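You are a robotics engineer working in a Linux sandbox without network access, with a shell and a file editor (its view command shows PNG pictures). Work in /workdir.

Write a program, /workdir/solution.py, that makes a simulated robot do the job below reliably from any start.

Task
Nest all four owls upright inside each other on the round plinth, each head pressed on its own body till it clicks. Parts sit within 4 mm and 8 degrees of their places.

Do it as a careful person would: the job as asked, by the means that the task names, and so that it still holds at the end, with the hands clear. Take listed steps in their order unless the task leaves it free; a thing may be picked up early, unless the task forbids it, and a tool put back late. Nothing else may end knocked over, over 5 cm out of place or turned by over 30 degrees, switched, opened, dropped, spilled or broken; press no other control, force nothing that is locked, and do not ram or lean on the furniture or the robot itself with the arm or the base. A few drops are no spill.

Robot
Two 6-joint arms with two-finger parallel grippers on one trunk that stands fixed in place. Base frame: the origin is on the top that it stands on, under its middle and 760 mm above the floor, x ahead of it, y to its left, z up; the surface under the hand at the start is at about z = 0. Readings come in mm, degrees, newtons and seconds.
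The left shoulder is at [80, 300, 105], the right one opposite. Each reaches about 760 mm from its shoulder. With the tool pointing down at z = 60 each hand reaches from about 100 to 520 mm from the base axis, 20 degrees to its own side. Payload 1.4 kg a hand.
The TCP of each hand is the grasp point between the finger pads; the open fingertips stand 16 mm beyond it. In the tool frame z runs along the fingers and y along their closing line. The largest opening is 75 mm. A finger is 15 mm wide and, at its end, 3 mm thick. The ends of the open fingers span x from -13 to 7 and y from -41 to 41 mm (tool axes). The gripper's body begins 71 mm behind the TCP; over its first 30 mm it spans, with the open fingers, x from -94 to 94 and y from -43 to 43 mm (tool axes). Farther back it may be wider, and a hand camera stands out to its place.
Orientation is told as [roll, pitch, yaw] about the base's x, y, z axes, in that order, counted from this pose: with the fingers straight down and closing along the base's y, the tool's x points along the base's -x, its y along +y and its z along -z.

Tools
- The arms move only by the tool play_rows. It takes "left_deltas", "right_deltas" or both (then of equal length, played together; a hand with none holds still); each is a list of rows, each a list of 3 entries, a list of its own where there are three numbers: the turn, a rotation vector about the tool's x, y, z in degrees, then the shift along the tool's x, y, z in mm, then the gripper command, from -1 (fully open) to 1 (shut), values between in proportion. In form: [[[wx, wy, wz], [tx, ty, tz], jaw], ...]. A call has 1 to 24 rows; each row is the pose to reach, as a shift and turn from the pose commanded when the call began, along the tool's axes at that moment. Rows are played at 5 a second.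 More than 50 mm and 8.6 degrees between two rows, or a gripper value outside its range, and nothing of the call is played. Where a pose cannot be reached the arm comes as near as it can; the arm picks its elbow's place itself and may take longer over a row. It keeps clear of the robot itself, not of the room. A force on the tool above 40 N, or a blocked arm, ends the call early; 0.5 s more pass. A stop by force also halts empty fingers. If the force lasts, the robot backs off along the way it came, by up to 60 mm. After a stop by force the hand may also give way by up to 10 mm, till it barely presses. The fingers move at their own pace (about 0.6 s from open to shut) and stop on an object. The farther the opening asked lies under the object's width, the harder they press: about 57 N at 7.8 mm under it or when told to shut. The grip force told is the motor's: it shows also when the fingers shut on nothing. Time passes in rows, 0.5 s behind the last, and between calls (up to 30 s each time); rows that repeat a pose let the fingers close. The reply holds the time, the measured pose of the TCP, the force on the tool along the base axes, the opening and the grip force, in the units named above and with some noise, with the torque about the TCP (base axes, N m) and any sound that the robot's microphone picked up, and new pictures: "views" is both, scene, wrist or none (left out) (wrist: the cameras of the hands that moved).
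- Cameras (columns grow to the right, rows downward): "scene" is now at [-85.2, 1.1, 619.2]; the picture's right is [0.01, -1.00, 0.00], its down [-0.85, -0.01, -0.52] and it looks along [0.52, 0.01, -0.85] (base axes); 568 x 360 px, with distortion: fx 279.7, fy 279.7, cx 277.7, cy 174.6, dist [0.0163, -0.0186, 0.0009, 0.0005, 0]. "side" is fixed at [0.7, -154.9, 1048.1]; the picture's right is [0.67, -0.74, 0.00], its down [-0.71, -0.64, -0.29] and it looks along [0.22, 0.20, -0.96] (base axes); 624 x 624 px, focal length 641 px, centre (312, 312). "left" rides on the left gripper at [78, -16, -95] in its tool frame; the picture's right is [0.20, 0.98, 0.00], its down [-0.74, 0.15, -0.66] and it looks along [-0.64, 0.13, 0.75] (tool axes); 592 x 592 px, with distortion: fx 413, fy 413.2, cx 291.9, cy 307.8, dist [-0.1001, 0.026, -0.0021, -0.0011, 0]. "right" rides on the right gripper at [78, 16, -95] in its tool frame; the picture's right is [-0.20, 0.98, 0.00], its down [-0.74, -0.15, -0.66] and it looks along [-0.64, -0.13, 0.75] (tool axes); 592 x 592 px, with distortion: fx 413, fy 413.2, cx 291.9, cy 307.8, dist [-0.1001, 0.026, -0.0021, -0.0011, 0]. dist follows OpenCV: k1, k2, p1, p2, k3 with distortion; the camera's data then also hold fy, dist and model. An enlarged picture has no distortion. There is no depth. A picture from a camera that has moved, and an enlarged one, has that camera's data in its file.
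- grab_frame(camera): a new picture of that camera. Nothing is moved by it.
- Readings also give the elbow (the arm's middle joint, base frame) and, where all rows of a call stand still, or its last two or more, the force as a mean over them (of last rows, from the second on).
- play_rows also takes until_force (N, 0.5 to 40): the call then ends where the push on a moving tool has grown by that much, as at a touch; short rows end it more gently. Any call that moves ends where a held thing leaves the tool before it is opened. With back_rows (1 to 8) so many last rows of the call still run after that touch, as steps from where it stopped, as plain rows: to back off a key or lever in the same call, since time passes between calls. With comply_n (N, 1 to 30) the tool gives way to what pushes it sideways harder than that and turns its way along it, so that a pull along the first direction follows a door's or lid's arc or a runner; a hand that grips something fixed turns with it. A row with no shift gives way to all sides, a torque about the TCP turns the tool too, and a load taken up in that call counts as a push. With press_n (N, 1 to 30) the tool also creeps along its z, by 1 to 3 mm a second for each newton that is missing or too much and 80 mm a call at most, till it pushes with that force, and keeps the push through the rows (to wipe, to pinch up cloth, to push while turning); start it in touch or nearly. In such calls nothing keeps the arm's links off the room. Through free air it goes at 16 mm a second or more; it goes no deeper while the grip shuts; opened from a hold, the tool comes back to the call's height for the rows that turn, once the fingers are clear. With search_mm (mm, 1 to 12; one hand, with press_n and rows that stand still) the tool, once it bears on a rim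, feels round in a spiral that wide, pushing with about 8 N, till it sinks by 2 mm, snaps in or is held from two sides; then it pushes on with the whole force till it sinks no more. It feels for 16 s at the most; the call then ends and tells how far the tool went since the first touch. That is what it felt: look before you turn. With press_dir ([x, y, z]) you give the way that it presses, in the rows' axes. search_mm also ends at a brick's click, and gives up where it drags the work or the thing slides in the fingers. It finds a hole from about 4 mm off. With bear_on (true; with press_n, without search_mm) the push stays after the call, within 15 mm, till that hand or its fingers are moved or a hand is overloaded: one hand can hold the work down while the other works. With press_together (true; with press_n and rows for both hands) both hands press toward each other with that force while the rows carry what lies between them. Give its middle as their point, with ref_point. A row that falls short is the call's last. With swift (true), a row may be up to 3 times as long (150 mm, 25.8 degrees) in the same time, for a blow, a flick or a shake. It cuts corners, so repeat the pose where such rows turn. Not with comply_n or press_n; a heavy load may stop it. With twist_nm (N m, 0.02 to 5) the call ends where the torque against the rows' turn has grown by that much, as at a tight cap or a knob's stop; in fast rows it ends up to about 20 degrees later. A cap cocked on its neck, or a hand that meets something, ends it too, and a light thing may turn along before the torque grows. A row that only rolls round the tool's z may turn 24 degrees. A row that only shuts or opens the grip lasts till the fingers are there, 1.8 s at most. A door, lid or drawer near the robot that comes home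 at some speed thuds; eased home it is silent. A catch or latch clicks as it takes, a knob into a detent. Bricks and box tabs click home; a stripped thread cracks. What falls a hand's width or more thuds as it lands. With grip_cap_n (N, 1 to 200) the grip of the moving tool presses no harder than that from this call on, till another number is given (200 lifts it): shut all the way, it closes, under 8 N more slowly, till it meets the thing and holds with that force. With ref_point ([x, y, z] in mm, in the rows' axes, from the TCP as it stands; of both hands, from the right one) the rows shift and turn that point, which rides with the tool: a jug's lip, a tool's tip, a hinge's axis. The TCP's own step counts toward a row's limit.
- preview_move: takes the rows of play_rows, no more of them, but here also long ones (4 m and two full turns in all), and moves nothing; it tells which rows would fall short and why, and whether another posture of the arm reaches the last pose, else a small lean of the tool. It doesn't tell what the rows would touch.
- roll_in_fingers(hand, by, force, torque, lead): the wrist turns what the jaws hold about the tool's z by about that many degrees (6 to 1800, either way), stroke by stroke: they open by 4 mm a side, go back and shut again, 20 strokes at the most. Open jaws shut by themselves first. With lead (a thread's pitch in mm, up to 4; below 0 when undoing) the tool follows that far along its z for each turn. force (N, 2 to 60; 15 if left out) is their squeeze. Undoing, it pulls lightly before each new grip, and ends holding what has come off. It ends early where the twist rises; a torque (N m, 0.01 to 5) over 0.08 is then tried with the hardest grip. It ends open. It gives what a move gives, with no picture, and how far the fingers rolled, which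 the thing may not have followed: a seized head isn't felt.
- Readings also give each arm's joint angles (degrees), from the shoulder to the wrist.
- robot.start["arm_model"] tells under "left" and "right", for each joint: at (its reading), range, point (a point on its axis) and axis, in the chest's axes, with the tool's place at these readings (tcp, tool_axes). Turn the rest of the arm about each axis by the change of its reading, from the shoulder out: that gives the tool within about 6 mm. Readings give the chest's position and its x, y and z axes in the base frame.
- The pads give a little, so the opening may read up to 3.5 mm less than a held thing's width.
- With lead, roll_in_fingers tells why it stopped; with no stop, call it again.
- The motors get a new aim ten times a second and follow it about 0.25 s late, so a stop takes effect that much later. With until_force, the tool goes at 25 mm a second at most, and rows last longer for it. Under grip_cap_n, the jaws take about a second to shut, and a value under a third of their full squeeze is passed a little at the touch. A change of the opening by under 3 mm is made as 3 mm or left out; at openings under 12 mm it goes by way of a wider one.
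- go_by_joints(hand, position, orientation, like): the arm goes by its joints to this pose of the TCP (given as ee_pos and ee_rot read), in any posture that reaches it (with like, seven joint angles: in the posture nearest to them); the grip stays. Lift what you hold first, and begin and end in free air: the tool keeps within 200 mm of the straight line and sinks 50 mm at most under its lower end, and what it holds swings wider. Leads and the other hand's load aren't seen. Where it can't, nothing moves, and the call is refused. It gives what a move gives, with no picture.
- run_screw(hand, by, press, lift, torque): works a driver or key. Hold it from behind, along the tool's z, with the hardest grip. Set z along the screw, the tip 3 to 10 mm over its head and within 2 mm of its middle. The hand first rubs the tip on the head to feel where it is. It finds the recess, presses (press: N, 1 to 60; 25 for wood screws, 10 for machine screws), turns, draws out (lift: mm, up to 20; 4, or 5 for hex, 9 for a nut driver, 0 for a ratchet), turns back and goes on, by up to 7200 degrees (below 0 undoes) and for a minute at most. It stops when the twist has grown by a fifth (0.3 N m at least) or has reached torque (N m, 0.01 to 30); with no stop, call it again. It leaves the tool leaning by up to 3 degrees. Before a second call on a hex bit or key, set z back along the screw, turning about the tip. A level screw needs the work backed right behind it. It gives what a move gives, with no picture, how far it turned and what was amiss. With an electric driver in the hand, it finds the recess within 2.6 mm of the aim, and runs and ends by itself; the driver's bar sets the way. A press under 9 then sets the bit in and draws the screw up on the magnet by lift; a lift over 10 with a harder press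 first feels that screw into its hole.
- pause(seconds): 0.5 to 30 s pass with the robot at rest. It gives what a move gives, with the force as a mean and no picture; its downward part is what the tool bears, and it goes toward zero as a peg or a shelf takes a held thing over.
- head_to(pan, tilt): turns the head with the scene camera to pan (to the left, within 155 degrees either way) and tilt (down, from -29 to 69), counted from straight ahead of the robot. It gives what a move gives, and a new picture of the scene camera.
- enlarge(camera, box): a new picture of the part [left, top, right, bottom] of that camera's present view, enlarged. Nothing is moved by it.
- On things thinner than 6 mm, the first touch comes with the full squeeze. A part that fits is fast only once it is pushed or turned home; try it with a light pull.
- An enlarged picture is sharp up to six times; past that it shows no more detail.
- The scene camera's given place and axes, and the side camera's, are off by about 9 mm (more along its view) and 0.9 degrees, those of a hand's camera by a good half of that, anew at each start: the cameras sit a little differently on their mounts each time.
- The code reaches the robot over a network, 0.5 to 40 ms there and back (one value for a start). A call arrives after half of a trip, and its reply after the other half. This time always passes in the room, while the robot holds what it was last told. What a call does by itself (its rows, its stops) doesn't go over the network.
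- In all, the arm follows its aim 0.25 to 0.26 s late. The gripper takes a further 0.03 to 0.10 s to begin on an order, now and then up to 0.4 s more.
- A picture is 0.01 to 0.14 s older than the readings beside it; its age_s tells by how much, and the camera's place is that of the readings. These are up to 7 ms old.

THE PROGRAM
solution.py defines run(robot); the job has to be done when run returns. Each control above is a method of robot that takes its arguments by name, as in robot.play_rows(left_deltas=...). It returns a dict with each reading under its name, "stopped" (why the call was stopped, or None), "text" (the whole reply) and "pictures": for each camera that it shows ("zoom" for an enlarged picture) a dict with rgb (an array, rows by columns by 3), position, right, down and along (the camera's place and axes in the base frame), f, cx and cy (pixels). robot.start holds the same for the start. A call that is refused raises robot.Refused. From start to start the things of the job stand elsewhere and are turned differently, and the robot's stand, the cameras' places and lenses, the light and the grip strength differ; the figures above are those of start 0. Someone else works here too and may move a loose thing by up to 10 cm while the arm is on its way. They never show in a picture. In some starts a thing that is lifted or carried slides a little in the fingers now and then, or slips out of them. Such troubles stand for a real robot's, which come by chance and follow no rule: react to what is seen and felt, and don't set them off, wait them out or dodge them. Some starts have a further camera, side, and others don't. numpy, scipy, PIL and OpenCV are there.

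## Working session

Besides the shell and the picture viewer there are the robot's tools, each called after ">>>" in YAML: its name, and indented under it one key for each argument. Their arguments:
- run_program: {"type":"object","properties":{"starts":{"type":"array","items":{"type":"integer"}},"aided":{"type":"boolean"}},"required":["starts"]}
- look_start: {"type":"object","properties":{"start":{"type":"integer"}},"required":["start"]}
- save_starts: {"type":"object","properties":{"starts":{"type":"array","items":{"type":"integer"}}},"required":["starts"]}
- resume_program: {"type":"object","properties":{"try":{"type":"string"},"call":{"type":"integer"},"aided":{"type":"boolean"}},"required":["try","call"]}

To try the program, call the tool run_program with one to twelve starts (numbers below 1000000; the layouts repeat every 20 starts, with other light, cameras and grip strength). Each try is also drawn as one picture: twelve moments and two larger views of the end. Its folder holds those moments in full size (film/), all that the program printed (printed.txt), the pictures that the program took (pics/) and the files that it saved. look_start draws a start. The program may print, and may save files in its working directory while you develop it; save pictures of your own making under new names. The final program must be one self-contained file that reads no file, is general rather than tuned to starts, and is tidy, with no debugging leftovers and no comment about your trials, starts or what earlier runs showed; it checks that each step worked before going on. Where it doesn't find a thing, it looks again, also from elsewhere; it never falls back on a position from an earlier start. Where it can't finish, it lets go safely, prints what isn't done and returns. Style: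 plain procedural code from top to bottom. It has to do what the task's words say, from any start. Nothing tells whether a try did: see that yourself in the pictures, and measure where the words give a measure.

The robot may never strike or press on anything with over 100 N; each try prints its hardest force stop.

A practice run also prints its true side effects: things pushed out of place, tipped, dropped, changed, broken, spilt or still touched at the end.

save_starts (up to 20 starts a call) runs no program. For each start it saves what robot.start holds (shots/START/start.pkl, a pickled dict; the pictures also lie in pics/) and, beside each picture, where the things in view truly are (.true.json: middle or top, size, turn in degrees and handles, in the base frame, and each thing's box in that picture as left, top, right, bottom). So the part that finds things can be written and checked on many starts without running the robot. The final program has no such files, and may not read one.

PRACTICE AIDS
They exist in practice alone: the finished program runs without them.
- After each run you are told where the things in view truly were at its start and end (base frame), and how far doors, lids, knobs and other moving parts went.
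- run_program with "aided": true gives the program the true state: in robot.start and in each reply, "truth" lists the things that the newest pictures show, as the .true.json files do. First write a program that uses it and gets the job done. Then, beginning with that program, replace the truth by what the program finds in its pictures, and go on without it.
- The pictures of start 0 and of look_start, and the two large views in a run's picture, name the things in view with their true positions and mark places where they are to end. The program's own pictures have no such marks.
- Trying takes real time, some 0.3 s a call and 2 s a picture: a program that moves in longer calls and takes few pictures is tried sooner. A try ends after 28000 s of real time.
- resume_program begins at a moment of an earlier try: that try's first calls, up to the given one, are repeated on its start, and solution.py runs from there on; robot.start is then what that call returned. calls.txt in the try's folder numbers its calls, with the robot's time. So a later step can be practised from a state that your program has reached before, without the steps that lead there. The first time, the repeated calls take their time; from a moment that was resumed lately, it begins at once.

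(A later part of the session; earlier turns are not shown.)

```bash
cd /workdir; cat dev/p4_plan.py
```

```text
# ---------------------------------------------------------------- choosing grips

PINCH = np.array([1.0, 0.0, 12.0])          # where the fingers hold a part, in the tool's axes
FINGERTIP = np.array([5.0, 0.0, 16.0])      # where the shut fingers press
PALM = np.array([[x, y, -60] for x in np.linspace(-104, 15, 8) for y in np.linspace(-48, 48, 7)]
                + [[x, y, -63] for x in (-70, -44, -15, 15) for y in (-76, 76)]
                + [[x, y, z] for x, z in ((-100, -100), (30, -125), (66, -100), (89, -84), (106, -106), (88, -130))
                   for y in np.linspace(-40, 40, 5)])
LEANS = [sign * lean for lean in (4, 12, 18, 26, 34, 44, 52, 57, 64, 76, 90, 104, 116, 123, 130, 138) for sign in (1, -1)]
HEADINGS = heading_of(ROUND[::4])


def outward(hand, point):
    return unit((point - ARM_BASE * mirror_of(hand)) * [1, 1, 0])


def held_as(part, lean, level):
    """The part in the tool's axes, pinched at a level; held upright, the tool leans forward by lean."""
    axis = -np.array([np.sin(np.radians(lean)), 0, np.cos(np.radians(lean))])
    return posed(part, PINCH - [0, 0, 3 * (60 < abs(lean) < 120)] - axis * (level - part.height / 2), axis)


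def nests_from(part, lean):
    return 0 < lean <= part.steepest


def hold_for(part, lean):
    """A hold for nesting is high up on the part, any other in the middle of its straight wall."""
    middle = part.grip - 4 if part.kind == 'head' else part.height / 2 + (2 if part.kind == 'body' else 1)
    return held_as(part, lean, part.grip if nests_from(part, lean) else middle)


def pinch_of(held):
    return held.centre + held.axis * dot(PINCH - held.centre, held.axis)


def tool_for(thing, held, closing):
    """The poses of the tool that have the held part where the thing is, with the fingers closing along closing."""
    def frame(axis, hint):
        first, second = np.broadcast_arrays(axis, unit(square_to(hint, axis)))
        return np.stack([first, second, np.cross(first, second)], -1)
    axes = frame(thing.axis, closing) @ frame(held.axis, np.array([0, 1.0, 0])).T
    position = thing.centre - axes @ held.centre
    return position, np.broadcast_to(axes, position.shape + (3,))


def at_foot(part, foot, axis):
    return posed(part, foot + axis * part.height / 2, axis)


def finger_points(width):
    return np.array([[x, side * (width / 2 + out), z] for side in (-1, 1)
                     for z, back, thick in ((16, -5, 3), (2, -17, 5), (-12, -29, 7), (-30, -42, 12), (-50, -45, 20))
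                     for x in np.linspace(back, 7, 3) for out in (0, thick)])


def open_width(part):
    return min(75, 2 * part.radius + 22)


def raised(hand, angles, height):
    """The angles with the shoulder alone turned back till the tool is higher by height."""
    angles = angles.copy()
    for _ in range(4):
        angles[1] += height / 4 / min(jacobian(hand, angles, PINCH)[2, 1], -2)
    return angles


def above(hand, tool, height):
    """Angles for the tool lifted along its fingers' faces, or as near to that as the arm can come."""
    way = unit(square_to(UP, tool[1][:, 1]))
    for straight in np.linspace(height, 0, 5):
        lifted = tool[0] + way * min(straight, 45) + UP * max(straight - 45, 0), tool[1]
        angles = joint_angles(hand, *lifted)
        if leeway(angles) > 3 and own_room(hand, lifted) > 12 or straight == 0 and leeway(angles) > 0:
            return raised(hand, angles, height - straight)
    raise Trouble('a pose is out of reach')


def top_of(cell):
    """The height of what stands on the plinth."""
    return max(part.seat + part.height for part in [PLINTH] + cell.in_nest)


def hover(cell, hand, tool):
    """Angles from which the hand's camera sees all of a thing that the tool is to take."""
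    height, back = max(85, top_of(cell) + 10), unit(square_to(tool[1][:, 0], UP))
    aside = np.clip(-height * tool[1][2, 0], 0, 70)
    share = next((share for share in (1, 0.5) if strain(hand, (tool[0] + share * aside * back, tool[1])) < 8), 0)
    return above(hand, (tool[0] + share * aside * back, tool[1]), height)


def own_room(hand, tool):
    """Roughly how far a hand and its camera stay from their own upper arm, the trunk and the parked other arm."""
    angles = np.radians(joint_angles(hand, *tool))[..., None, :]
    out, shares = heading_of(angles[..., 0]), np.linspace(0, 1, 12)[:, None]
    upper_arm = ARM_BASE + 20 * out + shares * UPPER_ARM * (out * np.sin(angles[..., 1:2]) + UP * np.cos(angles[..., 1:2]))
    rest = np.vstack([ARM_BASE - shares * 100 * UP, shares * 300 * UP, [70, 300, 20] + shares * 100 * UP,
                      [77, 310, 105] + shares * [-97, -56, 239]])
    rooms = []
    for middle, radius in (([75, 17, -118], 69), ([-30, 0, -70], 98)):
        point = ((tool[0] + tool[1] @ (middle * mirror_of(hand))) * mirror_of(hand))[..., None, :]
        rooms += [length(robot - point).min(-1) - radius for robot in (upper_arm, rest)]
    return np.nan_to_num(np.min(rooms, axis=0), nan=-999)


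def distance_to(points, thing):
    along = (points - thing.centre) @ thing.axis
    aside = length(square_to(points - thing.centre, thing.axis)) - thing.part.radius
    beyond = np.abs(along) - thing.part.height / 2
    return (np.hypot(np.maximum(aside, 0), np.maximum(beyond, 0)) + np.minimum(np.maximum(aside, beyond), 0)).min(-1)


def shortfall(room, least, ample, pace):
    """A cost that begins where room gets less than ample, and is infinite under the least."""
    return np.where(room < least, np.inf, (np.maximum(ample - room, 0) / pace) ** 2)


def strain(hand, tool):
    """How near postures are to the joints' limits and to the robot itself."""
    return shortfall(leeway(joint_angles(hand, *tool)), 3, 18, 5) + shortfall(own_room(hand, tool), -8, 28, 10)


def effort(cell, hand, tools, width, obstacles, floor):
    """How awkward poses are: strained, twisted, or close to other things. Infinite for those that can't be had."""
    cost = strain(hand, tools)
    can = cost < np.inf
    position, axes = tools[0][can], tools[1][can]
    angles = joint_angles(hand, position, axes)
    fingers, palm = (position[:, None] + shape @ axes.transpose(0, 2, 1) for shape in (finger_points(width), PALM))
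    room = np.full(len(position), 99.0)
    for thing in obstacles:
        near = length(position - thing.centre) < 210
        room[near] = np.min([room[near], distance_to(fingers[near], thing), distance_to(palm[near], thing) - 4], axis=0)
    over_ground = (palm[..., 2] - 8 * (ground_behind(cell, palm * [1, 1, 0]) != BARE)).min(-1)
    points = np.concatenate([fingers, palm], 1)
    in_clutter = (ground_behind(cell, points) == CLUTTER) & (ground_behind(cell, points * [1, 1, 0]) == CLUTTER)
    cost[can] += ((angles[:, 5] / 50) ** 2 + ((angles[:, 4] - 90) / 25) ** 2 + shortfall(room, -2, 14, 4)
                  + shortfall(over_ground, 2, 12, 4) + shortfall(fingers[..., 2].min(-1), floor, floor, 1)
                  + np.minimum(0.7 * dot(in_clutter, np.clip((130 - points[..., 2]) / 80, 0, 1)), 25))
    return cost


def taking_effort(cell, hand, thing, held, closing, floor):
    obstacles = cell.obstacles + [cell.plinth] + nest_solids(cell)
    return effort(cell, hand, tool_for(thing, held, closing), open_width(held.part), obstacles, floor)


def grip_effort(cell, hand, thing, held, closings):
    """The effort to take the thing as it lies, the more so in a way that has failed before."""
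    cost = taking_effort(cell, hand, thing, held, closings, min(surface_of(thing)[:, 2].min(), 8) + 1)
    axes = tool_for(thing, held, closings)[1]
    for other, failed in cell.tried:
        cost += (other == hand) * (1 + 5 * (np.sum(axes * failed, (1, 2)) > 1 + 2 * np.cos(np.radians(18))))
    return cost - SIDE[hand] * thing.centre[1] / 300


def release_level(held):
    """How high the foot is when the part is let go: on its seat, or as deep as the fingers can follow it."""
    part = held.part
    if part is LARGE_BODY:
        return part.seat + 0.5
    fingers = ((finger_points(2 * part.radius) - point_of(held, 0)) @ held.axis).min()
    return max(part.seat + (3 if part.kind == 'head' else 0), LARGE_BODY.seat + LARGE_BODY.height + 2.5 - fingers)


def nesting_pose(cell, held, closing):
    return tool_for(at_foot(held.part, point_of(cell.plinth, release_level(held)), UP), held, closing)


def nesting_effort(cell, hand, held):
    """The effort to put the held part into the nest, for each of the headings that the fingers may close along."""
    position, axes = nesting_pose(cell, held, HEADINGS)
    backed = position + 25 * unit(square_to(axes[..., 0], UP)), axes
    return (effort(cell, hand, (position, axes), 2 * held.part.radius + 8, cell.obstacles, 1)
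            + np.minimum(strain(hand, backed), 20) / 2)


def free_places(cell, thing):
    """A few bare spots of the table between the thing and the plinth, with the drawback of each."""
    spots = np.array([[x, y, 0.0] for x in range(140, 421, 20) for y in range(-400, 401, 20)])
    spots = spots[np.all([length((spots - ARM_BASE * mirror_of(hand))[:, :2]) > 180 for hand in SIDE], axis=0)]
    around = ground_behind(cell, spots[:, None, None] + np.array([8, 25, 45, 90, 140])[:, None, None] * HEADINGS)
    room = np.min([length((spots - other.centre)[:, :2]) - other.part.radius for other in cell.obstacles + [cell.plinth]], 0)
    dark = np.mean(around[:, :3] != BARE, (1, 2))
    drawbacks = (4 * dark + 40 * dark * (1 - dark) + 20 * np.mean(around == CLUTTER, (1, 2)) + shortfall(room, 45, 85, 14)
                 + (length(spots - thing.centre) + length(spots - cell.plinth.centre)) / 120)
    chosen = []
    for k in np.argsort(drawbacks):
        if len(chosen) < 8 and all(length(spots[k] - spots[other]) > 55 for other in chosen):
            chosen.append(k)
    return spots[chosen], drawbacks[chosen] - drawbacks.min()


def stopovers(cell, hand, part, lean, places):
    """A hold at each place, with the part upright (0) or lying (1), at each heading.

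    Returns the efforts to take it up so and to put it down so, and the tool's poses for the latter.
    Where the hand can't lean far enough the part comes down tilted, and settles by itself.
    """
    held, found = hold_for(part, lean), []
    level = dot(pinch_of(held) - point_of(held, 0), held.axis)
    for axis, closing, height, pinch, square in (
            (UP, HEADINGS, part.height / 2, level, 0),
            (HEADINGS, np.sign(lean) * np.cross(UP, HEADINGS), part.radius, part.radius, 90 * np.sign(lean))):
        rest = posed(part, places[:, None] + height * UP, axis)
        possible = square + np.clip(lean - square, -28.5 - 0.45 * pinch, 43.5 + 0.36 * pinch)
        tilted = abs(lean - possible)
        put = held_as(part, possible, level)
        taking = putting = np.full((len(places), len(HEADINGS)), np.inf)
        if tilted < (27 if square == 0 and part.kind != 'baby' else 14):
            taking = putting = taking_effort(cell, hand, rest, put, closing, -1)
            if tilted > 0:
                taking = taking_effort(cell, hand, rest, held, closing, 0)
        found.append((taking, putting + (tilted / 8) ** 2 + (16 if square else 8), *tool_for(rest, put, closing)))
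    return [np.stack(column) for column in zip(*found)]


def holds_of(cell, thing, direct):
    """Each hold, with the effort to take the thing so and the effort of each way to go on from there to the nest.

    The first ways lead straight into the nest, the others over one or more stopovers.
    """
    part, holds = thing.part, []
    for hand in SIDE:
        for lean in (lean for lean in LEANS if nests_from(part, lean) or not direct):
            held = hold_for(part, lean)
            end_on = 4 * (part.kind != 'body' and -70 < lean < -20)
            onward = nesting_effort(cell, hand, held) + ((lean - 18) / 16) ** 2 + (0 if nests_from(part, lean) else np.inf)
            holds.append(SimpleNamespace(hand=hand, lean=lean, held=held, end_on=end_on, onward=onward,
                                         taking=grip_effort(cell, hand, thing, held, spokes_of(thing.axis)[::4]) + end_on,
                                         ends=nesting_pose(cell, held, HEADINGS)))
    if direct:
        return holds
    places, drawbacks = free_places(cell, thing)
    taking, putting, positions, axes = (np.stack(column) for column in
                                        zip(*(stopovers(cell, hold.hand, part, hold.lean, places) for hold in holds)))
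    to_nest = np.array([hold.onward.min() for hold in holds])
    for _ in range(3):
        from_rest = (taking + (to_nest + [hold.end_on for hold in holds])[:, None, None, None]).min(0)
        from_rest[0] = from_rest[0].min(-1, keepdims=True)
        ways = (putting + from_rest + drawbacks[:, None]).reshape(len(holds), -1)
        to_nest = np.minimum(to_nest, ways.min(1))
    for k, hold in enumerate(holds):
        hold.onward = np.append(hold.onward, ways[k])
        hold.ends = np.vstack([hold.ends[0], positions[k].reshape(-1, 3)]), np.vstack([hold.ends[1], axes[k].reshape(-1, 3, 3)])
    return holds


def can_come_down(cell, hand, tool, margin):
    """Whether the arm can come down to a pose, and to within margin of it on all sides."""
    beside = joint_angles(hand, tool[0] + margin * np.vstack([HEADINGS[::6], -0.5 * UP]), tool[1])
    return (leeway(beside).min() > 1
            and can_pass(cell, hand, [np.array([beside[0, 0], 0, 80, 75, 90, beside[0, 5]]), hover(cell, hand, tool),
                                      above(hand, tool, 40), *beside]))


def first_possible(cell, thing, holds, limit, margin):
    """The least awkward grip under a limit that the arm can truly take and put down."""
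    known = {}
    for _ in range(60):
        hold = min(holds, key=lambda hold: hold.taking.min() + hold.onward.min())
        way, end = np.argmin(hold.taking), np.argmin(hold.onward)
        if not hold.taking[way] + hold.onward[end] < limit:
            break
        closing, putting = spokes_of(thing.axis)[4 * way], (hold.ends[0][end], hold.ends[1][end])
        if (id(hold), way) not in known and not can_come_down(cell, hold.hand, tool_for(thing, hold.held, closing), margin):
            hold.taking[way] = np.inf
            continue
        known[id(hold), way] = True
        if can_come_down(cell, hold.hand, putting, margin):
            trace('grip', hold.hand, 'cost %.1f + %.1f' % (hold.taking[way], hold.onward[end]), 'lean', hold.lean, 'q', joint_angles(hold.hand, *tool_for(thing, hold.held, closing)).round(), joint_angles(hold.hand, *putting).round(), 'stopover' * int(end >= len(HEADINGS)), moved(hold.held, *putting).centre, moved(hold.held, *putting).axis)  #D
            return SimpleNamespace(hand=hold.hand, held=hold.held, closing=closing, effort=hold.taking[way], margin=margin,
                                   stopover=putting if end >= len(HEADINGS) else None)
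        hold.onward[end] = np.inf
    return None


def choose_grip(cell, thing):
    """A grip that goes straight into the nest if that is easy, else the best of any kind."""
    for direct, limit, margin in ((True, 12, 7), (False, np.inf, 7), (False, np.inf, 2)):
        grip = first_possible(cell, thing, holds_of(cell, thing, direct), limit, margin)
        if grip:
            return grip
    raise Trouble('no grip reaches the ' + thing.part.name)
```

```bash
cd /workdir; sed -n 1,290p dev/p5_job.py
```

```text
# ---------------------------------------------------------------- taking and putting down

GRIP_FORCE, PRESS_FORCE = 30, 32
PARKED = np.array([-30.0, -25, 80, 70, 90, 0])


def route(hand, first, last, pace):
    """A path by the joints, with no part of the hand sagging on the way below where it starts or ends."""
    def lowest(at):
        position, axes = tool_pose(hand, at)
        return position[2] + np.array([(PALM @ axes[2]).min(), FINGERTIP @ axes[2]])

    least = np.minimum(np.minimum(lowest(first), lowest(last)), 140)
    stages = [first] + [raised(hand, at, max(0, *(least - lowest(at)))) for at in joint_path(hand, first, last, pace - 3)]
    return [at for a, b in zip(stages, stages[1:]) for at in joint_path(hand, a, b, pace)]


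def travel(cell, hand, angles, pace=40):
    """Go there directly or, where the hand would meet the robot, with the arm unfolded on the way."""
    first, last = (np.array([at[0], 0, 80, 75, 90, at[5]]) for at in (cell.aim[hand], angles))
    for stops in ([], [last], [first], [first, last]):
        stops = [cell.aim[hand], *stops, angles]
        path = [at for a, b in zip(stops, stops[1:]) for at in route(hand, a, b, pace)]
        if can_pass(cell, hand, path):
            play(cell, hand, path)
            if length(pose(cell, hand)[0] - tool_pose(hand, angles)[0]) > 16:
                raise Trouble('something is in the way of the %s hand' % hand)
            return
    raise Trouble('the %s hand has no way there' % hand)


def lift(cell, hand, height):
    """Take the hand up to a height, by the first way that is free."""
    now, (position, axes) = cell.aim[hand], tool_pose(hand, cell.aim[hand])
    rise = height - position[2]
    goals = [joint_angles(hand, position + rise * (UP + share * outward(hand, position)), axes) for share in (0, 0.5)]
    for goal in goals + [raised(hand, now, rise)]:
        if rise > 5 and leeway(goal) > 1 and can_pass(cell, hand, joint_path(hand, now, goal)):
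            return go_joints(cell, hand, goal, pace=25)


def park(cell, hand):
    """Take the hand up and back to where it hides nothing. This also renews what the arm was last told."""
    if hand in cell.parked:
        return
    lift(cell, hand, 110)
    if cell.aim[hand][0] < 15:
        lift(cell, hand, 270)
    travel(cell, hand, PARKED)
    position, axes = tool_pose(hand, PARKED)
    orientation = Rotation.from_matrix(axes @ POINTING_DOWN).as_euler('xyz', degrees=True)
    cell.read = cell.robot.go_by_joints(hand=hand, position=position.tolist(), orientation=orientation.tolist(),
                                        like=np.insert(PARKED, 2, 0).tolist())
    cell.parked.add(hand)


def use(cell, hand):
    for other in SIDE:
        if other != hand:
            park(cell, other)
    cell.parked.discard(hand)


def find_again(cell, hand, thing):
    """The thing as the hand's camera sees it, wherever in its view it has got to."""
    view = look(cell, hand, [thing.centre], 0.6 * thing.part.height + 45)
    seen = likeliest(view, search(view, thing, 35, 30))
    if in_sight(view, project(view, surface_of(seen))).mean() < 0.9:      # part of an outline tells no tilt
        kept = fit(view, posed(thing.part, seen.centre, thing.axis), (8, 5, 5, 3, 3, 2, 2, 1.2, 1), freedom=3)
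        seen = kept if kept.match > seen.match - 0.25 else seen
    if merit(seen) < 0.7:
        seen = max(seen, recognise(view, thing.part, thing.centre, 35), key=merit)
    trace_seen(view, 'again', seen)  #D
    if seen.match < 0.6:
        view = clear_of_nest(cell, look(cell, hand))
        seen = max([seen] + [recognise(view, thing.part, point, 30) for point in patches(view, thing.part.colour)], key=merit)
        trace_seen(view, 'again wide', seen)  #D
    if seen.match < 0.5 or length(seen.centre - thing.centre) > 140:
        raise Trouble('the %s is not where it was' % thing.part.name)
    return seen


def follow(cell, hand, thing):
    """The thing once more, from close by. A dome that is seen end on doesn't tell its tilt."""
    view = look(cell, hand, [thing.centre], 0.6 * thing.part.height + 18)
    end_on = thing.part.kind != 'body' and angle(thing.axis, view.position - thing.centre) < 25
    seen = fit(view, thing, freedom=3 if end_on else 5)
    if seen.match < (0.45 if end_on else 0.7):
        seen = best_of([seen, locate(view, thing, 15, 30)])
    trace_seen(view, 'follow', seen)  #D
    if seen.match < 0.42:
        raise Trouble('the %s is not where it was' % thing.part.name)
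    return seen


def holds(cell, hand, part):
    """Whether the fingers, told to shut, stand at the part's width."""
    return abs(opening(cell, hand) - 2 * part.radius + 1.5) < 5


def approach(cell, thing):
    """Bring the open hand over the thing. Returns the grip and the thing as that hand sees it."""
    grip = choose_grip(cell, thing)
    for _ in range(6):
        hand = grip.hand
        use(cell, hand)
        cell.width[hand] = open_width(thing.part)
        travel(cell, hand, hover(cell, hand, tool_for(thing, grip.held, grip.closing)))
        seen = find_again(cell, hand, thing)
        shift, tilt = seen.centre - thing.centre, angle(seen.axis, thing.axis)
        if length(shift) < 42:
            correct_head(cell, shift)
        thing = seen
        if (tilt > 20 or grip_effort(cell, hand, thing, grip.held, grip.closing[None])[0] > grip.effort + 8
                or not can_come_down(cell, hand, tool_for(thing, grip.held, grip.closing), grip.margin / 2)):
            grip = choose_grip(cell, thing)
        elif length(shift) < 25:
            return grip, thing
    raise Trouble('the %s keeps showing elsewhere' % thing.part.name)


def take(cell, thing):
    """Pick the thing up. Returns the grip, with the part as it truly sits in the fingers."""
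    grip, thing = approach(cell, thing)
    hand, part, pinch = grip.hand, thing.part, pinch_of(grip.held)
    tool = tool_for(thing, grip.held, grip.closing)
    cell.tried.append((hand, tool[1]))
    travel(cell, hand, above(hand, tool, 42), pace=20)
    seen = follow(cell, hand, thing)
    if length(seen.centre - thing.centre) > 14:
        raise Trouble('the %s has moved' % part.name)
    tool = tool_for(seen, grip.held, grip.closing)
    for height in (30, 7):
        settle(cell, hand, *tool_pose(hand, above(hand, tool, height)), within=3)
    thing = follow(cell, hand, seen)
    target = thing.centre + thing.axis * dot(pinch - grip.held.centre, grip.held.axis)
    if length(target - tool[0] - tool[1] @ pinch) > 12:
        raise Trouble('the %s has moved' % part.name)
    miss = steer(cell, hand, pinch, target, 0.8)
    trace('pinch miss', miss)  #D
    if length(miss) > 4:
        raise Trouble('the fingers do not get round the ' + part.name)
    held = relative(thing, *pose(cell, hand))
    cell.holding = SimpleNamespace(hand=hand, part=part, taken_at=joints(cell, hand))
    set_fingers(cell, hand, 0, grip_cap_n=GRIP_FORCE)
    if not holds(cell, hand, part):
        raise Trouble('the fingers did not close on the ' + part.name)
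    tool = pose(cell, hand)
    play(cell, hand, [angles for low, high in ((0, 20), (20, 45), (45, carrying_level(cell)))
                      for angles in joint_path(hand, above(hand, tool, low), above(hand, tool, high), 20)])
    grip.held = relative(follow(cell, hand, moved(held, *pose(cell, hand))), *pose(cell, hand))
    trace('held', grip.held.centre, grip.held.axis, 'open', opening(cell, hand))  #D
    if not holds(cell, hand, part) or abs(grip.held.centre[1]) > 9:
        raise Trouble('the %s did not come along' % part.name)
    return grip


def carrying_level(cell):
    """How high a part has to be to pass over the nest and the other parts."""
    return max(top_of(cell) + 28, 88)


def let_down(cell, hand, angles):
    """Put the held part on the table, which is thought to bear it at these angles, and let go."""
    tool = tool_pose(hand, angles)
    travel(cell, hand, above(hand, tool, carrying_level(cell)), pace=30)
    for height in (45, 18):
        go_joints(cell, hand, above(hand, tool, height), pace=18)
    for height in range(13, -26, -5):
        go_joints(cell, hand, above(hand, tool, height))
        if pose(cell, hand)[0][2] - tool_pose(hand, cell.aim[hand])[0][2] > 8 or blocked(cell, hand):
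            break
    trace('down at', pose(cell, hand)[0] - tool[0], cell.read[hand + '_wrist_force'])  #D
    let_go(cell, hand, 9)
    tool = pose(cell, hand)
    for height in (20, 50):
        go_joints(cell, hand, above(hand, tool, height), pace=15)


def let_go(cell, hand, gap):
    ease(cell, hand)
    set_fingers(cell, hand, min(75, max(opening(cell, hand), 2 * cell.holding.part.radius) + gap))
    cell.holding = None


def stop_over(cell, grip):
    """Put the part down the way that makes its next grip possible."""
    position, axes = grip.stopover
    lowest = surface_of(moved(grip.held, position, axes))[:, 2].min()
    let_down(cell, grip.hand, reach_for(grip.hand, position - lowest * UP, axes))


# ---------------------------------------------------------------- nesting

def bodies_round(cell, part, base):
    """The nested bodies that take a part in, each where it was last seen to stand in its play."""
    bodies = [nested(body, base) for body in cell.in_nest if body.kind == 'body' and body.radius > part.radius]
    return [posed(body.part, body.centre + cell.play.get(body.part.name, 0), body.axis) for body in bodies]


def find_base(cell, view, base, slack, newest=None):
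    """The plinth, or the large body past the newest part that stands out of it."""
    newest = newest or (cell.in_nest or [PLINTH])[-1]

    def refit(guess):
        points = surface_of(nested(newest, guess))
        points = points[(points - point_of(guess, guess.part.height - 5)) @ guess.axis > 0]
        return fit(behind(view, points) if newest.kind in ('head', 'baby') else view, guess)

    if newest is LARGE_HEAD:
        owl = fit(view, nested(LARGE_OWL, base))
        if owl.match < 0.75:
            owl = best_of([owl, search(view, nested(LARGE_OWL, base), slack + 8)])
        if owl.match > 0.65 and angle(owl.axis, UP) < 14:
            return nested(base.part, owl)
    seen = refit(base)
    if seen.match < (0.75 if slack > 10 else 0.6):
        seen = best_of([seen, refit(search(view, base, slack + 8))])
    if seen.match < (0.8 if slack > 10 else 0.6):
        tilted = [posed(seen.part, seen.centre, seen.axis + 0.1 * spoke) for spoke in spokes_of(seen.axis)[::16]]
        seen = best_of([seen] + [refit(guess) for guess in tilted])
    if seen.match < np.interp(slack, [9, 25, 70], [0.35, 0.5, 0.65]) or angle(seen.axis, UP) > 15:
        trace_seen(view, 'lost base', seen)  #D
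        raise NestLost('the %s is not where it was' % base.part.name)
    return seen


def sight_nest(cell, hand, held, base, slack):
    """One picture of the carried part and the nest: the part in the tool's axes, and the nest."""
    carried = moved(held, *pose(cell, hand))
    view = look(cell, hand, [carried.centre, base.centre], slack + (52 if base.part is PLINTH else 42))
    base = find_base(cell, behind(view, surface_of(carried)), base, slack)
    view.bodies = bodies_round(cell, held.part, base)
    seen = fit(view, carried)
    if seen.match < 0.6:
        seen = best_of([seen, locate(view, carried, 10, 30)])
    if (point_of(carried, 0) - point_of(base, base.part.height)) @ base.axis < -3:
        kept = fit(view, carried, (1,), freedom=0)
        seen = kept if kept.match > seen.match - 0.2 else seen
    if seen.match < 0.35 or not holds(cell, hand, held.part):
        trace_seen(view, 'lost part', seen)  #D
        raise Trouble('the %s is no longer in the fingers' % held.part.name)
    trace_nest(view, seen, base)  #D
    return relative(seen, *pose(cell, hand)), base


def way_to(cell, hand, point, base, level, offset):
    """From a point of the tool to the nest's axis at a level. The nest stands upright, which corrects the readings."""
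    position, axes = pose(cell, hand)
    here = position + axes @ point
    return here, swing(base.axis, UP) @ (point_of(base, level - base.part.seat) + offset - here)


def host_offset(cell, part):
    """How far the body that takes the part stands off the large body's axis."""
    bodies = [body for body in cell.in_nest if body.kind == 'body']
    host = next((body for body in bodies if body.colour == part.colour), bodies[-1] if bodies else PLINTH)
    return cell.play.get(host.name, np.zeros(3))


def come_over_nest(cell, hand, held, closing):
    """Carry the part to where the nest shows past it. Returns the first sight of both."""
    base = nested(PLINTH if held.part is LARGE_BODY else LARGE_BODY, cell.plinth)
    position, axes = nesting_pose(cell, held, closing)
    safe = carrying_level(cell)
    go_joints(cell, hand, raised(hand, cell.aim[hand], max(0, safe - point_of(moved(held, *pose(cell, hand)), 0)[2])))
    for back in (40 if base.part is PLINTH else 25, 65, 0):
        over = position + back * unit(square_to(axes[:, 0], UP)), axes
        if leeway(joint_angles(hand, *over)) < 1 or not can_pass(cell, hand, [above(hand, over, safe - release_level(held))]):
            continue
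        travel(cell, hand, above(hand, over, safe - release_level(held)), pace=30)
        for slack in (30, 70):
            try:
                held, base = sight_nest(cell, hand, held, base, slack)
            except NestLost:
                continue
            correct_head(cell, nested(PLINTH, base).centre - cell.plinth.centre)
            return held, base
    raise NestLost('the plinth is not where it was')


def put_in(cell, grip):
    """Lower the held part into its place under the eye of the hand's camera, and let go."""
    hand, part = grip.hand, grip.held.part
    efforts = nesting_effort(cell, hand, grip.held)
    closing = next((HEADINGS[k] for k in np.argsort(efforts)[:8] if efforts[k] < np.inf
                    and can_come_down(cell, hand, nesting_pose(cell, grip.held, HEADINGS[k]), grip.margin / 2)), None)
    if closing is None:
        raise Trouble('the %s sits badly in the fingers' % part.name)
    offset, top = host_offset(cell, part), top_of(cell)
```

```bash
cd /workdir; sed -n 290,540p dev/p5_job.py; cat dev/p9_debug.py dev/chaos.py; cat /tmp/w/chaos.sh
```

```text
    offset, top = host_offset(cell, part), top_of(cell)
    held, base = come_over_nest(cell, hand, grip.held, closing)
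    for _ in range(3):
        for height in (26, 14, 14, 14):
            here, way = way_to(cell, hand, point_of(held, 0), base, release_level(held), offset)
            goal = reach_for(hand, *tool_for(at_foot(part, here + way, base.axis), held, closing))
            go_joints(cell, hand, raised(hand, goal, top + height - release_level(held)), pace=15)
            before = held, base
            held, base = sight_nest(cell, hand, held, base, 9)
            if max(angle(before[0].axis, held.axis), angle(before[1].axis, base.axis)) < 2:
                break
        held, base, done = lower_in(cell, hand, held, base, offset)
        if done:
            let_go(cell, hand, 5 if part.radius < 20 else 9)      # fingers opened wider could wedge in the large body
            go_joints(cell, hand, raised(hand, joints(cell, hand), 45), pace=12)
            return
        go_joints(cell, hand, raised(hand, joints(cell, hand), 35), pace=10)
        held, base = sight_nest(cell, hand, held, base, 9)
    raise Trouble('the %s does not go in' % part.name)


def lower_in(cell, hand, held, base, offset):
    """Go down in stages, centring the foot before each. Returns the last sight and whether the part is down."""
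    part, last = held.part, release_level(held)
    rim = base.part.seat + base.part.height
    levels = [level for level in (top_of(cell) - 4, rim + 9) if level > rim + 8 and part.kind == 'head'] + [rim + 3]
    levels += [last + 8] * int(last + 8 < rim - 4)
    for level in levels + [last]:
        for _ in range(1 if level == last else 4):
            here, way = way_to(cell, hand, point_of(held, 0), base, level, offset)
            miss = steer(cell, hand, point_of(held, 0), here + way, 0.5, 4 if level == last else 10)
            trace('steer to', level, 'by', way, 'miss', miss)  #D
            held, base = sight_nest(cell, hand, held, base, 4)
            way = way_to(cell, hand, point_of(held, 0), base, level, offset)[1]
            if np.linalg.norm(way[:2]) < (0.8 if part.kind == 'head' or part is LARGE_BODY else 1.5):
                break
        tilt = angle(moved(held, *pose(cell, hand)).axis, base.axis)
        if np.linalg.norm(way[:2]) > 3.5 or way[2] < -5 or tilt > 7 + 0.25 * (level - last):
            return held, base, False
    return held, base, True


def facing_pose(hand, point, spot):
    """The most upright pose, as joint angles, that has a spot given in the tool's axes at a point."""
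    poses = []
    for lean in range(11, 45, 3):
        for roll in (0, -40, 40, -80, 80):
            closing = turn(UP * np.radians(roll)) @ np.cross(UP, outward(hand, point))
            axes = tool_for(posed(PLINTH, point, UP), held_as(PLINTH, lean, 0), closing)[1]
            angles = joint_angles(hand, point - axes @ spot, axes)
            if leeway(angles) > 6 and own_room(hand, (point - axes @ spot, axes)) > 20:
                poses.append((lean + abs(roll) / 4, angles))
    if not poses:
        raise Trouble('the nest is out of reach')
    return min(poses, key=lambda pair: pair[0])[1]


def face_nest(cell, hand, part, slack):
    """Go to where the hand's camera looks into the nest. Returns its view and what the part is to stand in."""
    level = max(top_of(cell), part.seat + part.height)
    distance = level + 15
    spot = np.array([45 - 0.35 * distance, 0, distance])
    travel(cell, hand, facing_pose(hand, point_of(cell.plinth, 50), spot), pace=25)
    view = look(cell, hand, [point_of(cell.plinth, 5), point_of(cell.plinth, level)], slack + 37)
    if part is LARGE_BODY:
        body = search(view, nested(part, cell.plinth), slack, 30)
        base = find_base(cell, behind(view, surface_of(body)) if body.match > 0.4 else view, cell.plinth, slack)
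    else:
        base = find_base(cell, view, nested(LARGE_BODY, cell.plinth), slack, part)
    if abs(point_of(base, -base.part.seat)[2]) > 25:
        raise NestLost('the %s is not at the height of the plinth' % base.part.name)
    correct_head(cell, nested(PLINTH, base).centre - cell.plinth.centre)
    return view, base


def inspect(cell, hand, part):
    """Look into the nest. Returns what bears the part, the part as it shows there, and whether it is in its place."""
    use(cell, hand)
    try:
        view, base = face_nest(cell, hand, part, 25)
    except NestLost:
        face_nest(cell, hand, part, 70)
        view, base = face_nest(cell, hand, part, 25)
    if part is LARGE_BODY:
        seen = search(view, nested(part, base), 25, 30)
    else:
        view = behind(view, surface_of(base)) if part is LARGE_HEAD else view
        view.bodies = bodies_round(cell, part, base)
        seen = fit(view, nested(part, base), (4, 3, 3, 2, 2, 1.2, 1), 2 if part.kind == 'body' else 3)
        if part.kind == 'head':
            tilted = fit(view, seen)
            seen = tilted if tilted.match > seen.match + 0.1 else seen
    seated = in_place(seen, base)
    trace_nest(view, seen, base, 'inspect seated %d' % seated)  #D
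    if not seated and part is not LARGE_BODY:
        seen = best_of([seen, locate(view, nested(part, base), 35, 90)])
        seated = in_place(seen, base)
        trace_nest(view, seen, base, 'loose seated %d' % seated)  #D
    if seated and part.kind != 'head':
        view = behind(view, surface_of(seen)[surface_of(seen)[:, 2] > seen.centre[2] + 5]) if part.kind == 'baby' else view
        view.bodies = [base]
        for body in (body for body in ORDER[1:3] if body in cell.in_nest + [part]):
            ring = fit(view, nested(body, base), (3, 3, 2, 2, 1.2, 1), 2)
            if ring.match > 0.5:
                cell.play[body.name] = ring.centre - nested(body, base).centre
            trace('   play', body.name, ring.centre - nested(body, base).centre, ring.match)  #D
    return base, seen, seated


def in_place(seen, base):
    part, off = seen.part, seen.centre - nested(seen.part, base).centre
    return (seen.match > 0.5 and np.linalg.norm(square_to(off, base.axis)) < (2.5 if part is LARGE_BODY else 5)
            and abs(off @ base.axis) < (8 if part.kind == 'head' else 4) and angle(seen.axis, base.axis) < 8)


def press(cell, hand, head, base):
    """Press the head down with the shut fingertips, harder and harder, till it clicks."""
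    part = head.part
    crown = point_of(head, part.height - 0.9 * part.radius) + base.axis * 0.9 * part.radius
    offset = crown - point_of(base, part.seat + part.height - base.part.seat)
    set_fingers(cell, hand, 0, grip_cap_n=GRIP_FORCE)
    for height in (22, 9):
        here, way = way_to(cell, hand, FINGERTIP, base, part.seat + part.height, offset)
        go_joints(cell, hand, raised(hand, facing_pose(hand, here + way, FINGERTIP), height), pace=15)
        view = look(cell, hand, [base.centre, here + way], 42)
        base = find_base(cell, view, base, 4, part)
        trace_seen(view, 'base', base)  #D
    here, way = way_to(cell, hand, FINGERTIP, base, part.seat + part.height + 2.5, offset)
    miss = steer(cell, hand, FINGERTIP, here + way, 0.8)
    trace('tip miss', miss)  #D
    lower_by_shoulder(cell, hand, FINGERTIP, 2 - miss[2])
    start = joints(cell, hand)
    lead = np.degrees(np.degrees(-jacobian(hand, start, FINGERTIP)[2]) / STIFFNESS)
    for force in range(5, PRESS_FORCE + 1, 3):
        heard = cell.clicked
        go_joints(cell, hand, start + lead * force + STICKS * [0, 1, 1, 0, 0, 0], pace=10)
        slip = pose(cell, hand)[0] - tool_pose(hand, start)[0]
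        trace('press', force, cell.read[hand + '_wrist_force'], 'slip', slip, 'CLICK' * cell.clicked)  #D
        if heard or np.linalg.norm(slip[:2]) > 9:
            break
    trace_seen(look(cell, hand, [head.centre], 60), 'pressed', head, quiet=True)  #D
    go_joints(cell, hand, start, pace=10)
    go_joints(cell, hand, raised(hand, start, 35), pace=12)


# ---------------------------------------------------------------- the job

def find_loose(cell, part, misses):
    """Look for the part on the table with the head. After a miss, also to the sides and with the other cameras;
    after two, a poorer likeness will do."""
    widely, least = misses > 0, 0.62 if misses < 2 else 0.45
    for hand in SIDE:
        park(cell, hand)
    looks = [('scene', 25), ('scene', -25)] * widely + [('scene', 0)]
    for name, pan in looks + [('side', 0)] * (widely and 'side' in cell.robot.start['pictures']):
        reply = cell.robot.head_to(pan=pan, tilt=58) if name == 'scene' else cell.robot.grab_frame(camera=name)
        cell.cameras[name] = make_view(reply['pictures'][name], table_colour(reply['pictures'][name]))
        cell.cameras[name].position += cell.head_error * (name == 'scene')
        thing = survey(cell, part, name, least)
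        if thing:
            return thing
    for hand in SIDE if widely else ():
        use(cell, hand)
        for heading, roll in ((0, 90), (35, 90), (70, 90), (35, 0), (35, -90), (0, -90)):
            travel(cell, hand, np.array([heading, -15, 95, 86, 90, roll], float))
            thing = survey(cell, part, hand, least)
            if thing:
                return thing
    return None


def recover(cell):
    """Put back what is still held, and clear the hands."""
    for attempt in range(3):
        try:
            if cell.holding:
                hand, taken_at = cell.holding.hand, cell.holding.taken_at
                lifted = pose(cell, hand)[0][2] > tool_pose(hand, taken_at)[0][2] + 5
                if lifted and holds(cell, hand, cell.holding.part) and attempt == 0:
                    lift(cell, hand, carrying_level(cell) + 30)
                    let_down(cell, hand, taken_at)
                else:
                    let_go(cell, hand, 5)
            for hand in SIDE:
                park(cell, hand)
            return
        except (Trouble, cell.robot.Refused) as trouble:
            print('while clearing the hands: %s' % trouble)


def make_sure(cell, part):
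    """Inspect the part in the nest, and press it home if it is a head. Returns whether it is done, and where it shows."""
    busy = [hand for hand in SIDE if hand not in cell.parked and SIDE[hand] * cell.plinth.centre[1] > -35]
    hand = busy[0] if busy else 'left' if cell.plinth.centre[1] > 0 else 'right'
    base, seen, seated = inspect(cell, hand, part)
    for _ in range(3):
        if part.kind == 'head' and seated and not cell.clicked:
            press(cell, hand, seen, base)
            base, seen, seated = inspect(cell, hand, part)
    if part.kind == 'head' and seated and not cell.clicked:
        raise Trouble('it has not clicked')
    return seated or part.kind == 'head' and cell.clicked, seen if seen.match > 0.5 else None


def nest_part(cell, part):
    """Bring one part into its place, looking anew after each thing that goes wrong. Returns whether it is there."""
    thing, put, misses, cell.clicked, cell.tried = None, False, 0, False, []
    for _ in range(16):
        try:
            if thing is None and (cell.nest_lost or not put):
                thing = find_loose(cell, part, misses)
                misses += 1
            if thing:
                misses = 0
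                grip, thing, put = take(cell, thing), None, False
                cell.tried.pop()
                if grip.stopover:
                    stop_over(cell, grip)
                    continue
                put_in(cell, grip)
                put = True
            if cell.plinth is None:
                raise NestLost('the plinth is not to be seen')
            done, thing = make_sure(cell, part)
            if done:
                return True
            put = False
            print('%s: it is not in its place' % part.name)
        except (Trouble, cell.robot.Refused) as trouble:
            print('%s: %s' % (part.name, trouble))
            trace('TROUBLE', trouble)  #D
            cell.nest_lost |= isinstance(trouble, NestLost)
            thing = None
            recover(cell)
        if misses > 2:
            break
    return False


def run(robot):
    cell = begin(robot)
    for part in ORDER:
        trace('=====', part.name, cell.read['clock'])  #D
        if not nest_part(cell, part):
            break
        cell.in_nest.append(part)
    recover(cell)
    left = [part.name for part in ORDER if part not in cell.in_nest]
    print('Not done: ' + ', '.join(left) if left else 'All four owls are nested, and each head has clicked.')


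import pickle
np.set_printoptions(precision=2, suppress=True, linewidth=200)
DBG = SimpleNamespace(calls=[], seen=[], n=0, keys=None, truth={}, draw=True)
def fmt(x):
    if isinstance(x, np.ndarray): return '[' + ' '.join(('%.2f' if np.abs(x).max() <= 1.001 else '%.1f') % v for v in x.ravel()) + ']'
    if isinstance(x, float): return '%.2f' % x
    if isinstance(x, tuple): return ' '.join(map(fmt, x))
    return str(x)
def trace(*a):
    with open('trace.txt', 'a') as f: f.write('%d ' % DBG.n + ' '.join(map(fmt, a)) + '\n')
def overlay(view, tag, things):
    DBG.seen.append((DBG.n, tag, {k: getattr(view, k) for k in ('position', 'axes', 'focal', 'middle', 'table')}, [(t.part.name, t.centre, t.axis, t.match) for t in things]))
    if not DBG.draw: return
    if getattr(DBG, 'at', None) != DBG.n: DBG.img = np.ascontiguousarray(np.clip(view.rgb, 0, 255).astype(np.uint8)); DBG.at = DBG.n
    img = DBG.img
    for t in things:
        if t.match < 0.3: continue
        p, n, k = edges_of(view, t); s = scale_at(view, t.centre)
        m, c = seek_edges(view, t.part.colour, p, n, k, 1, s)
        for q, ok, vis in zip(project(view, p), (np.abs(m) < max(0.3, 0.9 / s)) & (c > 0.5), unhidden(view, p)):
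            if vis: cv2.circle(img, (int(q[0] * 4), int(q[1] * 4)), 4, (0, 255, 255) if ok else (255, 0, 255), -1, cv2.LINE_AA, 2)
    cv2.putText(img, '%d %s' % (DBG.n, tag[:22]), (4, 22), 0, 0.7, (255, 255, 255), 2)
    cv2.imwrite('v%03d.jpg' % DBG.n, img[..., ::-1])
def tilt_of(t): return '%.0f' % angle(t.axis, UP)
def trace_seen(view, tag, t, quiet=False):
    overlay(view, tag, [t])
    if not quiet or t.match > 0.4: trace('  ', tag, t.part.name, t.centre, t.axis, 'm', t.match)
def trace_nest(view, t, base, tag='nest'):
    overlay(view, tag, [t, base]); off = point_of(t, 0) - point_of(base, -base.part.seat)
    trace('  ', tag, 'foot %.1f' % (off @ base.axis), 'off', square_to(off, base.axis)[:2], 'tilt %.1f' % angle(t.axis, base.axis), 'm', t.match, base.match, 'base', base.centre, base.axis[:2])
def trace_things(things):
    for t in things:
        true = DBG.truth.get(t.part.name)
        trace('  thing', t.part.name, t.centre.round(), 'tilt', tilt_of(t), 'm', t.match, *(['true', true['centre'], true['tilt']] if true else []))
class Logged:
    def __init__(s, robot): s.robot = robot; s.start = robot.start; s.Refused = robot.Refused; DBG.keys = set(robot.start); DBG.calls.append(('start', {}, s.strip(robot.start)))
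    def strip(s, r): return {**{k: v for k, v in r.items() if k != 'pictures'}, 'pictures': {c: {k: v for k, v in p.items() if k != 'rgb'} for c, p in r.get('pictures', {}).items()}}
    def __getattr__(s, name):
        def call(**k):
            DBG.n += 1
            try: r = getattr(s.robot, name)(**k)
            except s.Refused as e: DBG.calls.append((name, k, str(e))); trace('REFUSED', name, e); raise
            DBG.calls.append((name, k, s.strip(r)))
            for t in r.get('truth', []): DBG.truth[t['name'].replace('owl ', '').replace(' owl', '')] = t
            if 'clock' in r:
                odd = [l for l in r['text'].split('\n') if l.split(':')[0] not in DBG.keys and 'joints allow' not in l and 'mean force' not in l and 'stops so far' not in l and 'picture' not in l.lower() and l.strip()]
                if odd and name == 'play_rows': trace('TEXT', str(odd)[:300])
            return r
        return call
real_run = run
def run(robot):
    try: real_run(Logged(robot))
    finally: pickle.dump((DBG.calls, DBG.seen), open('log.pkl', 'wb'))


# practice only: let the held part fall at random moments
import random
class Chaos:
    def __init__(s, robot): s.robot = robot; s.start = robot.start; s.Refused = robot.Refused; s.rng = random.Random(int(abs(robot.start['left_ee_pos'][0] * 1000 + robot.start['right_ee_pos'][1] * 10)) + SEED); s.left = None; s.count = {}; s.held = None
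    def __getattr__(s, name): return getattr(s.robot, name)
    def play_rows(s, **k):
        cell = DBG.cell; h = cell.holding
        if h is not s.held:
            s.held = h; s.left = None
            if h and s.rng.random() < CHANCE.get(s.count.get(h.part.name, 0), 0): s.left = s.rng.choice(WHEN)
        key = h and h.hand + '_deltas'
        if h and s.left is not None and key in k and k[key][-1][2] == 1.0:
            s.left -= 1
            if s.left <= 0:
                s.left = None; s.count[h.part.name] = s.count.get(h.part.name, 0) + 1
                rows = k[key]; at = s.rng.randrange(len(rows)); jaw = 1 - (2 * h.part.radius + 2.5) / 37.5
                rows = [[a, b, c if i < at else jaw] for i, (a, b, c) in enumerate(rows)][:at + 3]
                rows += [rows[-1]] * 2
                r = dict(s.robot.play_rows(**{key: rows[:24]})); trace('CHAOS', h.part.name, r[h.hand + '_ee_pos'])
                r = dict(s.robot.play_rows(**{key: [[[0, 0, 0], [0, 0, 0], 1.0]] * 3}))
                if abs(r[h.hand + '_opening'] - 2 * h.part.radius + 1.5) > 5: r['stopped'] = 'chaos'
                else: r['stopped'] = r['stopped'] or 'chaos (held again)'
                return r
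        return s.robot.play_rows(**k)
plain_begin, plain_run = begin, real_run
def begin(robot):
    DBG.cell = plain_begin(robot); return DBG.cell
def real_run(robot): plain_run(Chaos(robot))
#!/bin/bash
cd /workdir/dev; (cat chaos.py; echo "SEED=$1; CHANCE=$2; WHEN=$3") > /tmp/w/extra.py; ./build.sh /tmp/w/extra.py
```

```bash
cd /workdir; cat /tmp/w/tr.py; python /tmp/w/tr.py 024_start2 | tail -60; cat runs/024_start2/printed.txt | tail -30
```

```text
import sys,glob,re
d=glob.glob('/workdir/runs/%s'%sys.argv[1])[0]
lo,hi=(int(sys.argv[2]),int(sys.argv[3])) if len(sys.argv)>2 else (0,10**9)
full=len(sys.argv)>2; pv=0
for l in open(d+'/trace.txt'):
    n=int(l.split()[0]); l=l.rstrip()
    if not lo<=n<=hi: continue
    if ' preview ' in l: pv+=1; continue
    if full:
        if any(k in l for k in ('   play','thing plinth','steer to','press ')): continue
    elif not any(k in l for k in ('=====','TROUBLE','CHAOS','BLOCKED','REFUSED','stopover','loose seated','thud',' thing ')) or 'thing plinth' in l or 'held thing' in l and 'TEXT' in l: continue
    if not full and ' grip ' in l: l=re.sub(r' q \[.*?\] \[.*?\]','',l)
    if pv>3: print('   (%d previews)'%pv)
    pv=0; print(re.sub(r'\.0\b','',l)[:190])
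462   thing small head [280 154 22] tilt 98 m 0.85 true [280, 163, 17] 100
464 grip left cost 1.7 + 14.2 lean 64 stopover [379.7 140.3 17.5] [0.21 -0.21 0.96]
505   thing small head [369 141 21] tilt 1 m 0.82 true [374, 145, 17] 0
574 ===== medium head 459.70
582   thing medium head [205 15 28] tilt 4 m 0.83 true [205, 18, 30] 0
671 ===== large head 529.80
680   thing large head [158 239 35] tilt 9 m 0.86 true [155, 238, 31] 10
   (4 previews)
686 grip left cost -0.1 + 8.5 lean -18 stopover [280 160 27] [0.00 0.00 1.00]
   (5 previews)
696 grip left cost 1.1 + 8.1 lean -12 stopover [280 100 27] [-0.00 0.00 1.00]
713 CHAOS large head [149.1, 243.5, 138.1]
714 TROUBLE the left arm stopped: chaos
726   thing large head [120 261 31] tilt 165 m 0.80 true [123, 263, 27] 164
   (4 previews)
732 grip right cost 4.2 + 36.1 lean -130 stopover [280 40 29] [-0.71 0.71 0.00]
   (37 previews)
773 TROUBLE no grip reaches the large head
783   thing large head [122 260 31] tilt 165 m 0.82 true [123, 263, 27] 164
   (36 previews)
819 TROUBLE no grip reaches the large head
825   thing large head [122 260 31] tilt 165 m 0.81 true [123, 263, 27] 164
   (36 previews)
861 TROUBLE no grip reaches the large head
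868   thing large head [122 260 31] tilt 165 m 0.80 true [123, 263, 27] 164
   (36 previews)
904 TROUBLE no grip reaches the large head
910   thing large head [122 260 31] tilt 165 m 0.83 true [123, 263, 27] 164
   (36 previews)
946 TROUBLE no grip reaches the large head
953   thing large head [122 260 31] tilt 165 m 0.80 true [123, 263, 27] 164
   (36 previews)
989 TROUBLE no grip reaches the large head
995   thing large head [122 260 31] tilt 165 m 0.81 true [123, 263, 27] 164
   (36 previews)
1031 TROUBLE no grip reaches the large head
1038   thing large head [122 260 31] tilt 165 m 0.80 true [123, 263, 27] 164
   (36 previews)
1074 TROUBLE no grip reaches the large head
1080   thing large head [122 260 31] tilt 165 m 0.82 true [123, 263, 27] 164
   (36 previews)
1116 TROUBLE no grip reaches the large head
1123   thing large head [122 260 31] tilt 165 m 0.80 true [123, 263, 27] 164
   (36 previews)
1159 TROUBLE no grip reaches the large head
1165   thing large head [122 260 31] tilt 165 m 0.81 true [123, 263, 27] 164
   (36 previews)
1201 TROUBLE no grip reaches the large head
1207   thing large head [122 260 31] tilt 165 m 0.82 true [123, 263, 27] 164
   (36 previews)
1243 TROUBLE no grip reaches the large head
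1249   thing large head [122 260 31] tilt 165 m 0.83 true [123, 263, 27] 164
   (36 previews)
1285 TROUBLE no grip reaches the large head
1292   thing large head [122 260 31] tilt 165 m 0.80 true [123, 263, 27] 164
   (36 previews)
1328 TROUBLE no grip reaches the large head
1334   thing large head [122 260 31] tilt 165 m 0.83 true [123, 263, 27] 164
   (36 previews)
1370 TROUBLE no grip reaches the large head
large body: the large body is not where it was
large body: the right arm stopped: chaos (held again)
medium body: the right arm stopped: chaos
small body: the right arm stopped: chaos
small head: the left arm stopped: chaos
large head: the left arm stopped: chaos
large head: no grip reaches the large head
large head: no grip reaches the large head
large head: no grip reaches the large head
large head: no grip reaches the large head
large head: no grip reaches the large head
large head: no grip reaches the large head
large head: no grip reaches the large head
large head: no grip reaches the large head
large head: no grip reaches the large head
large head: no grip reaches the large head
large head: no grip reaches the large head
large head: no grip reaches the large head
large head: no grip reaches the large head
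large head: no grip reaches the large head
large head: no grip reaches the large head
Not done: large head
```

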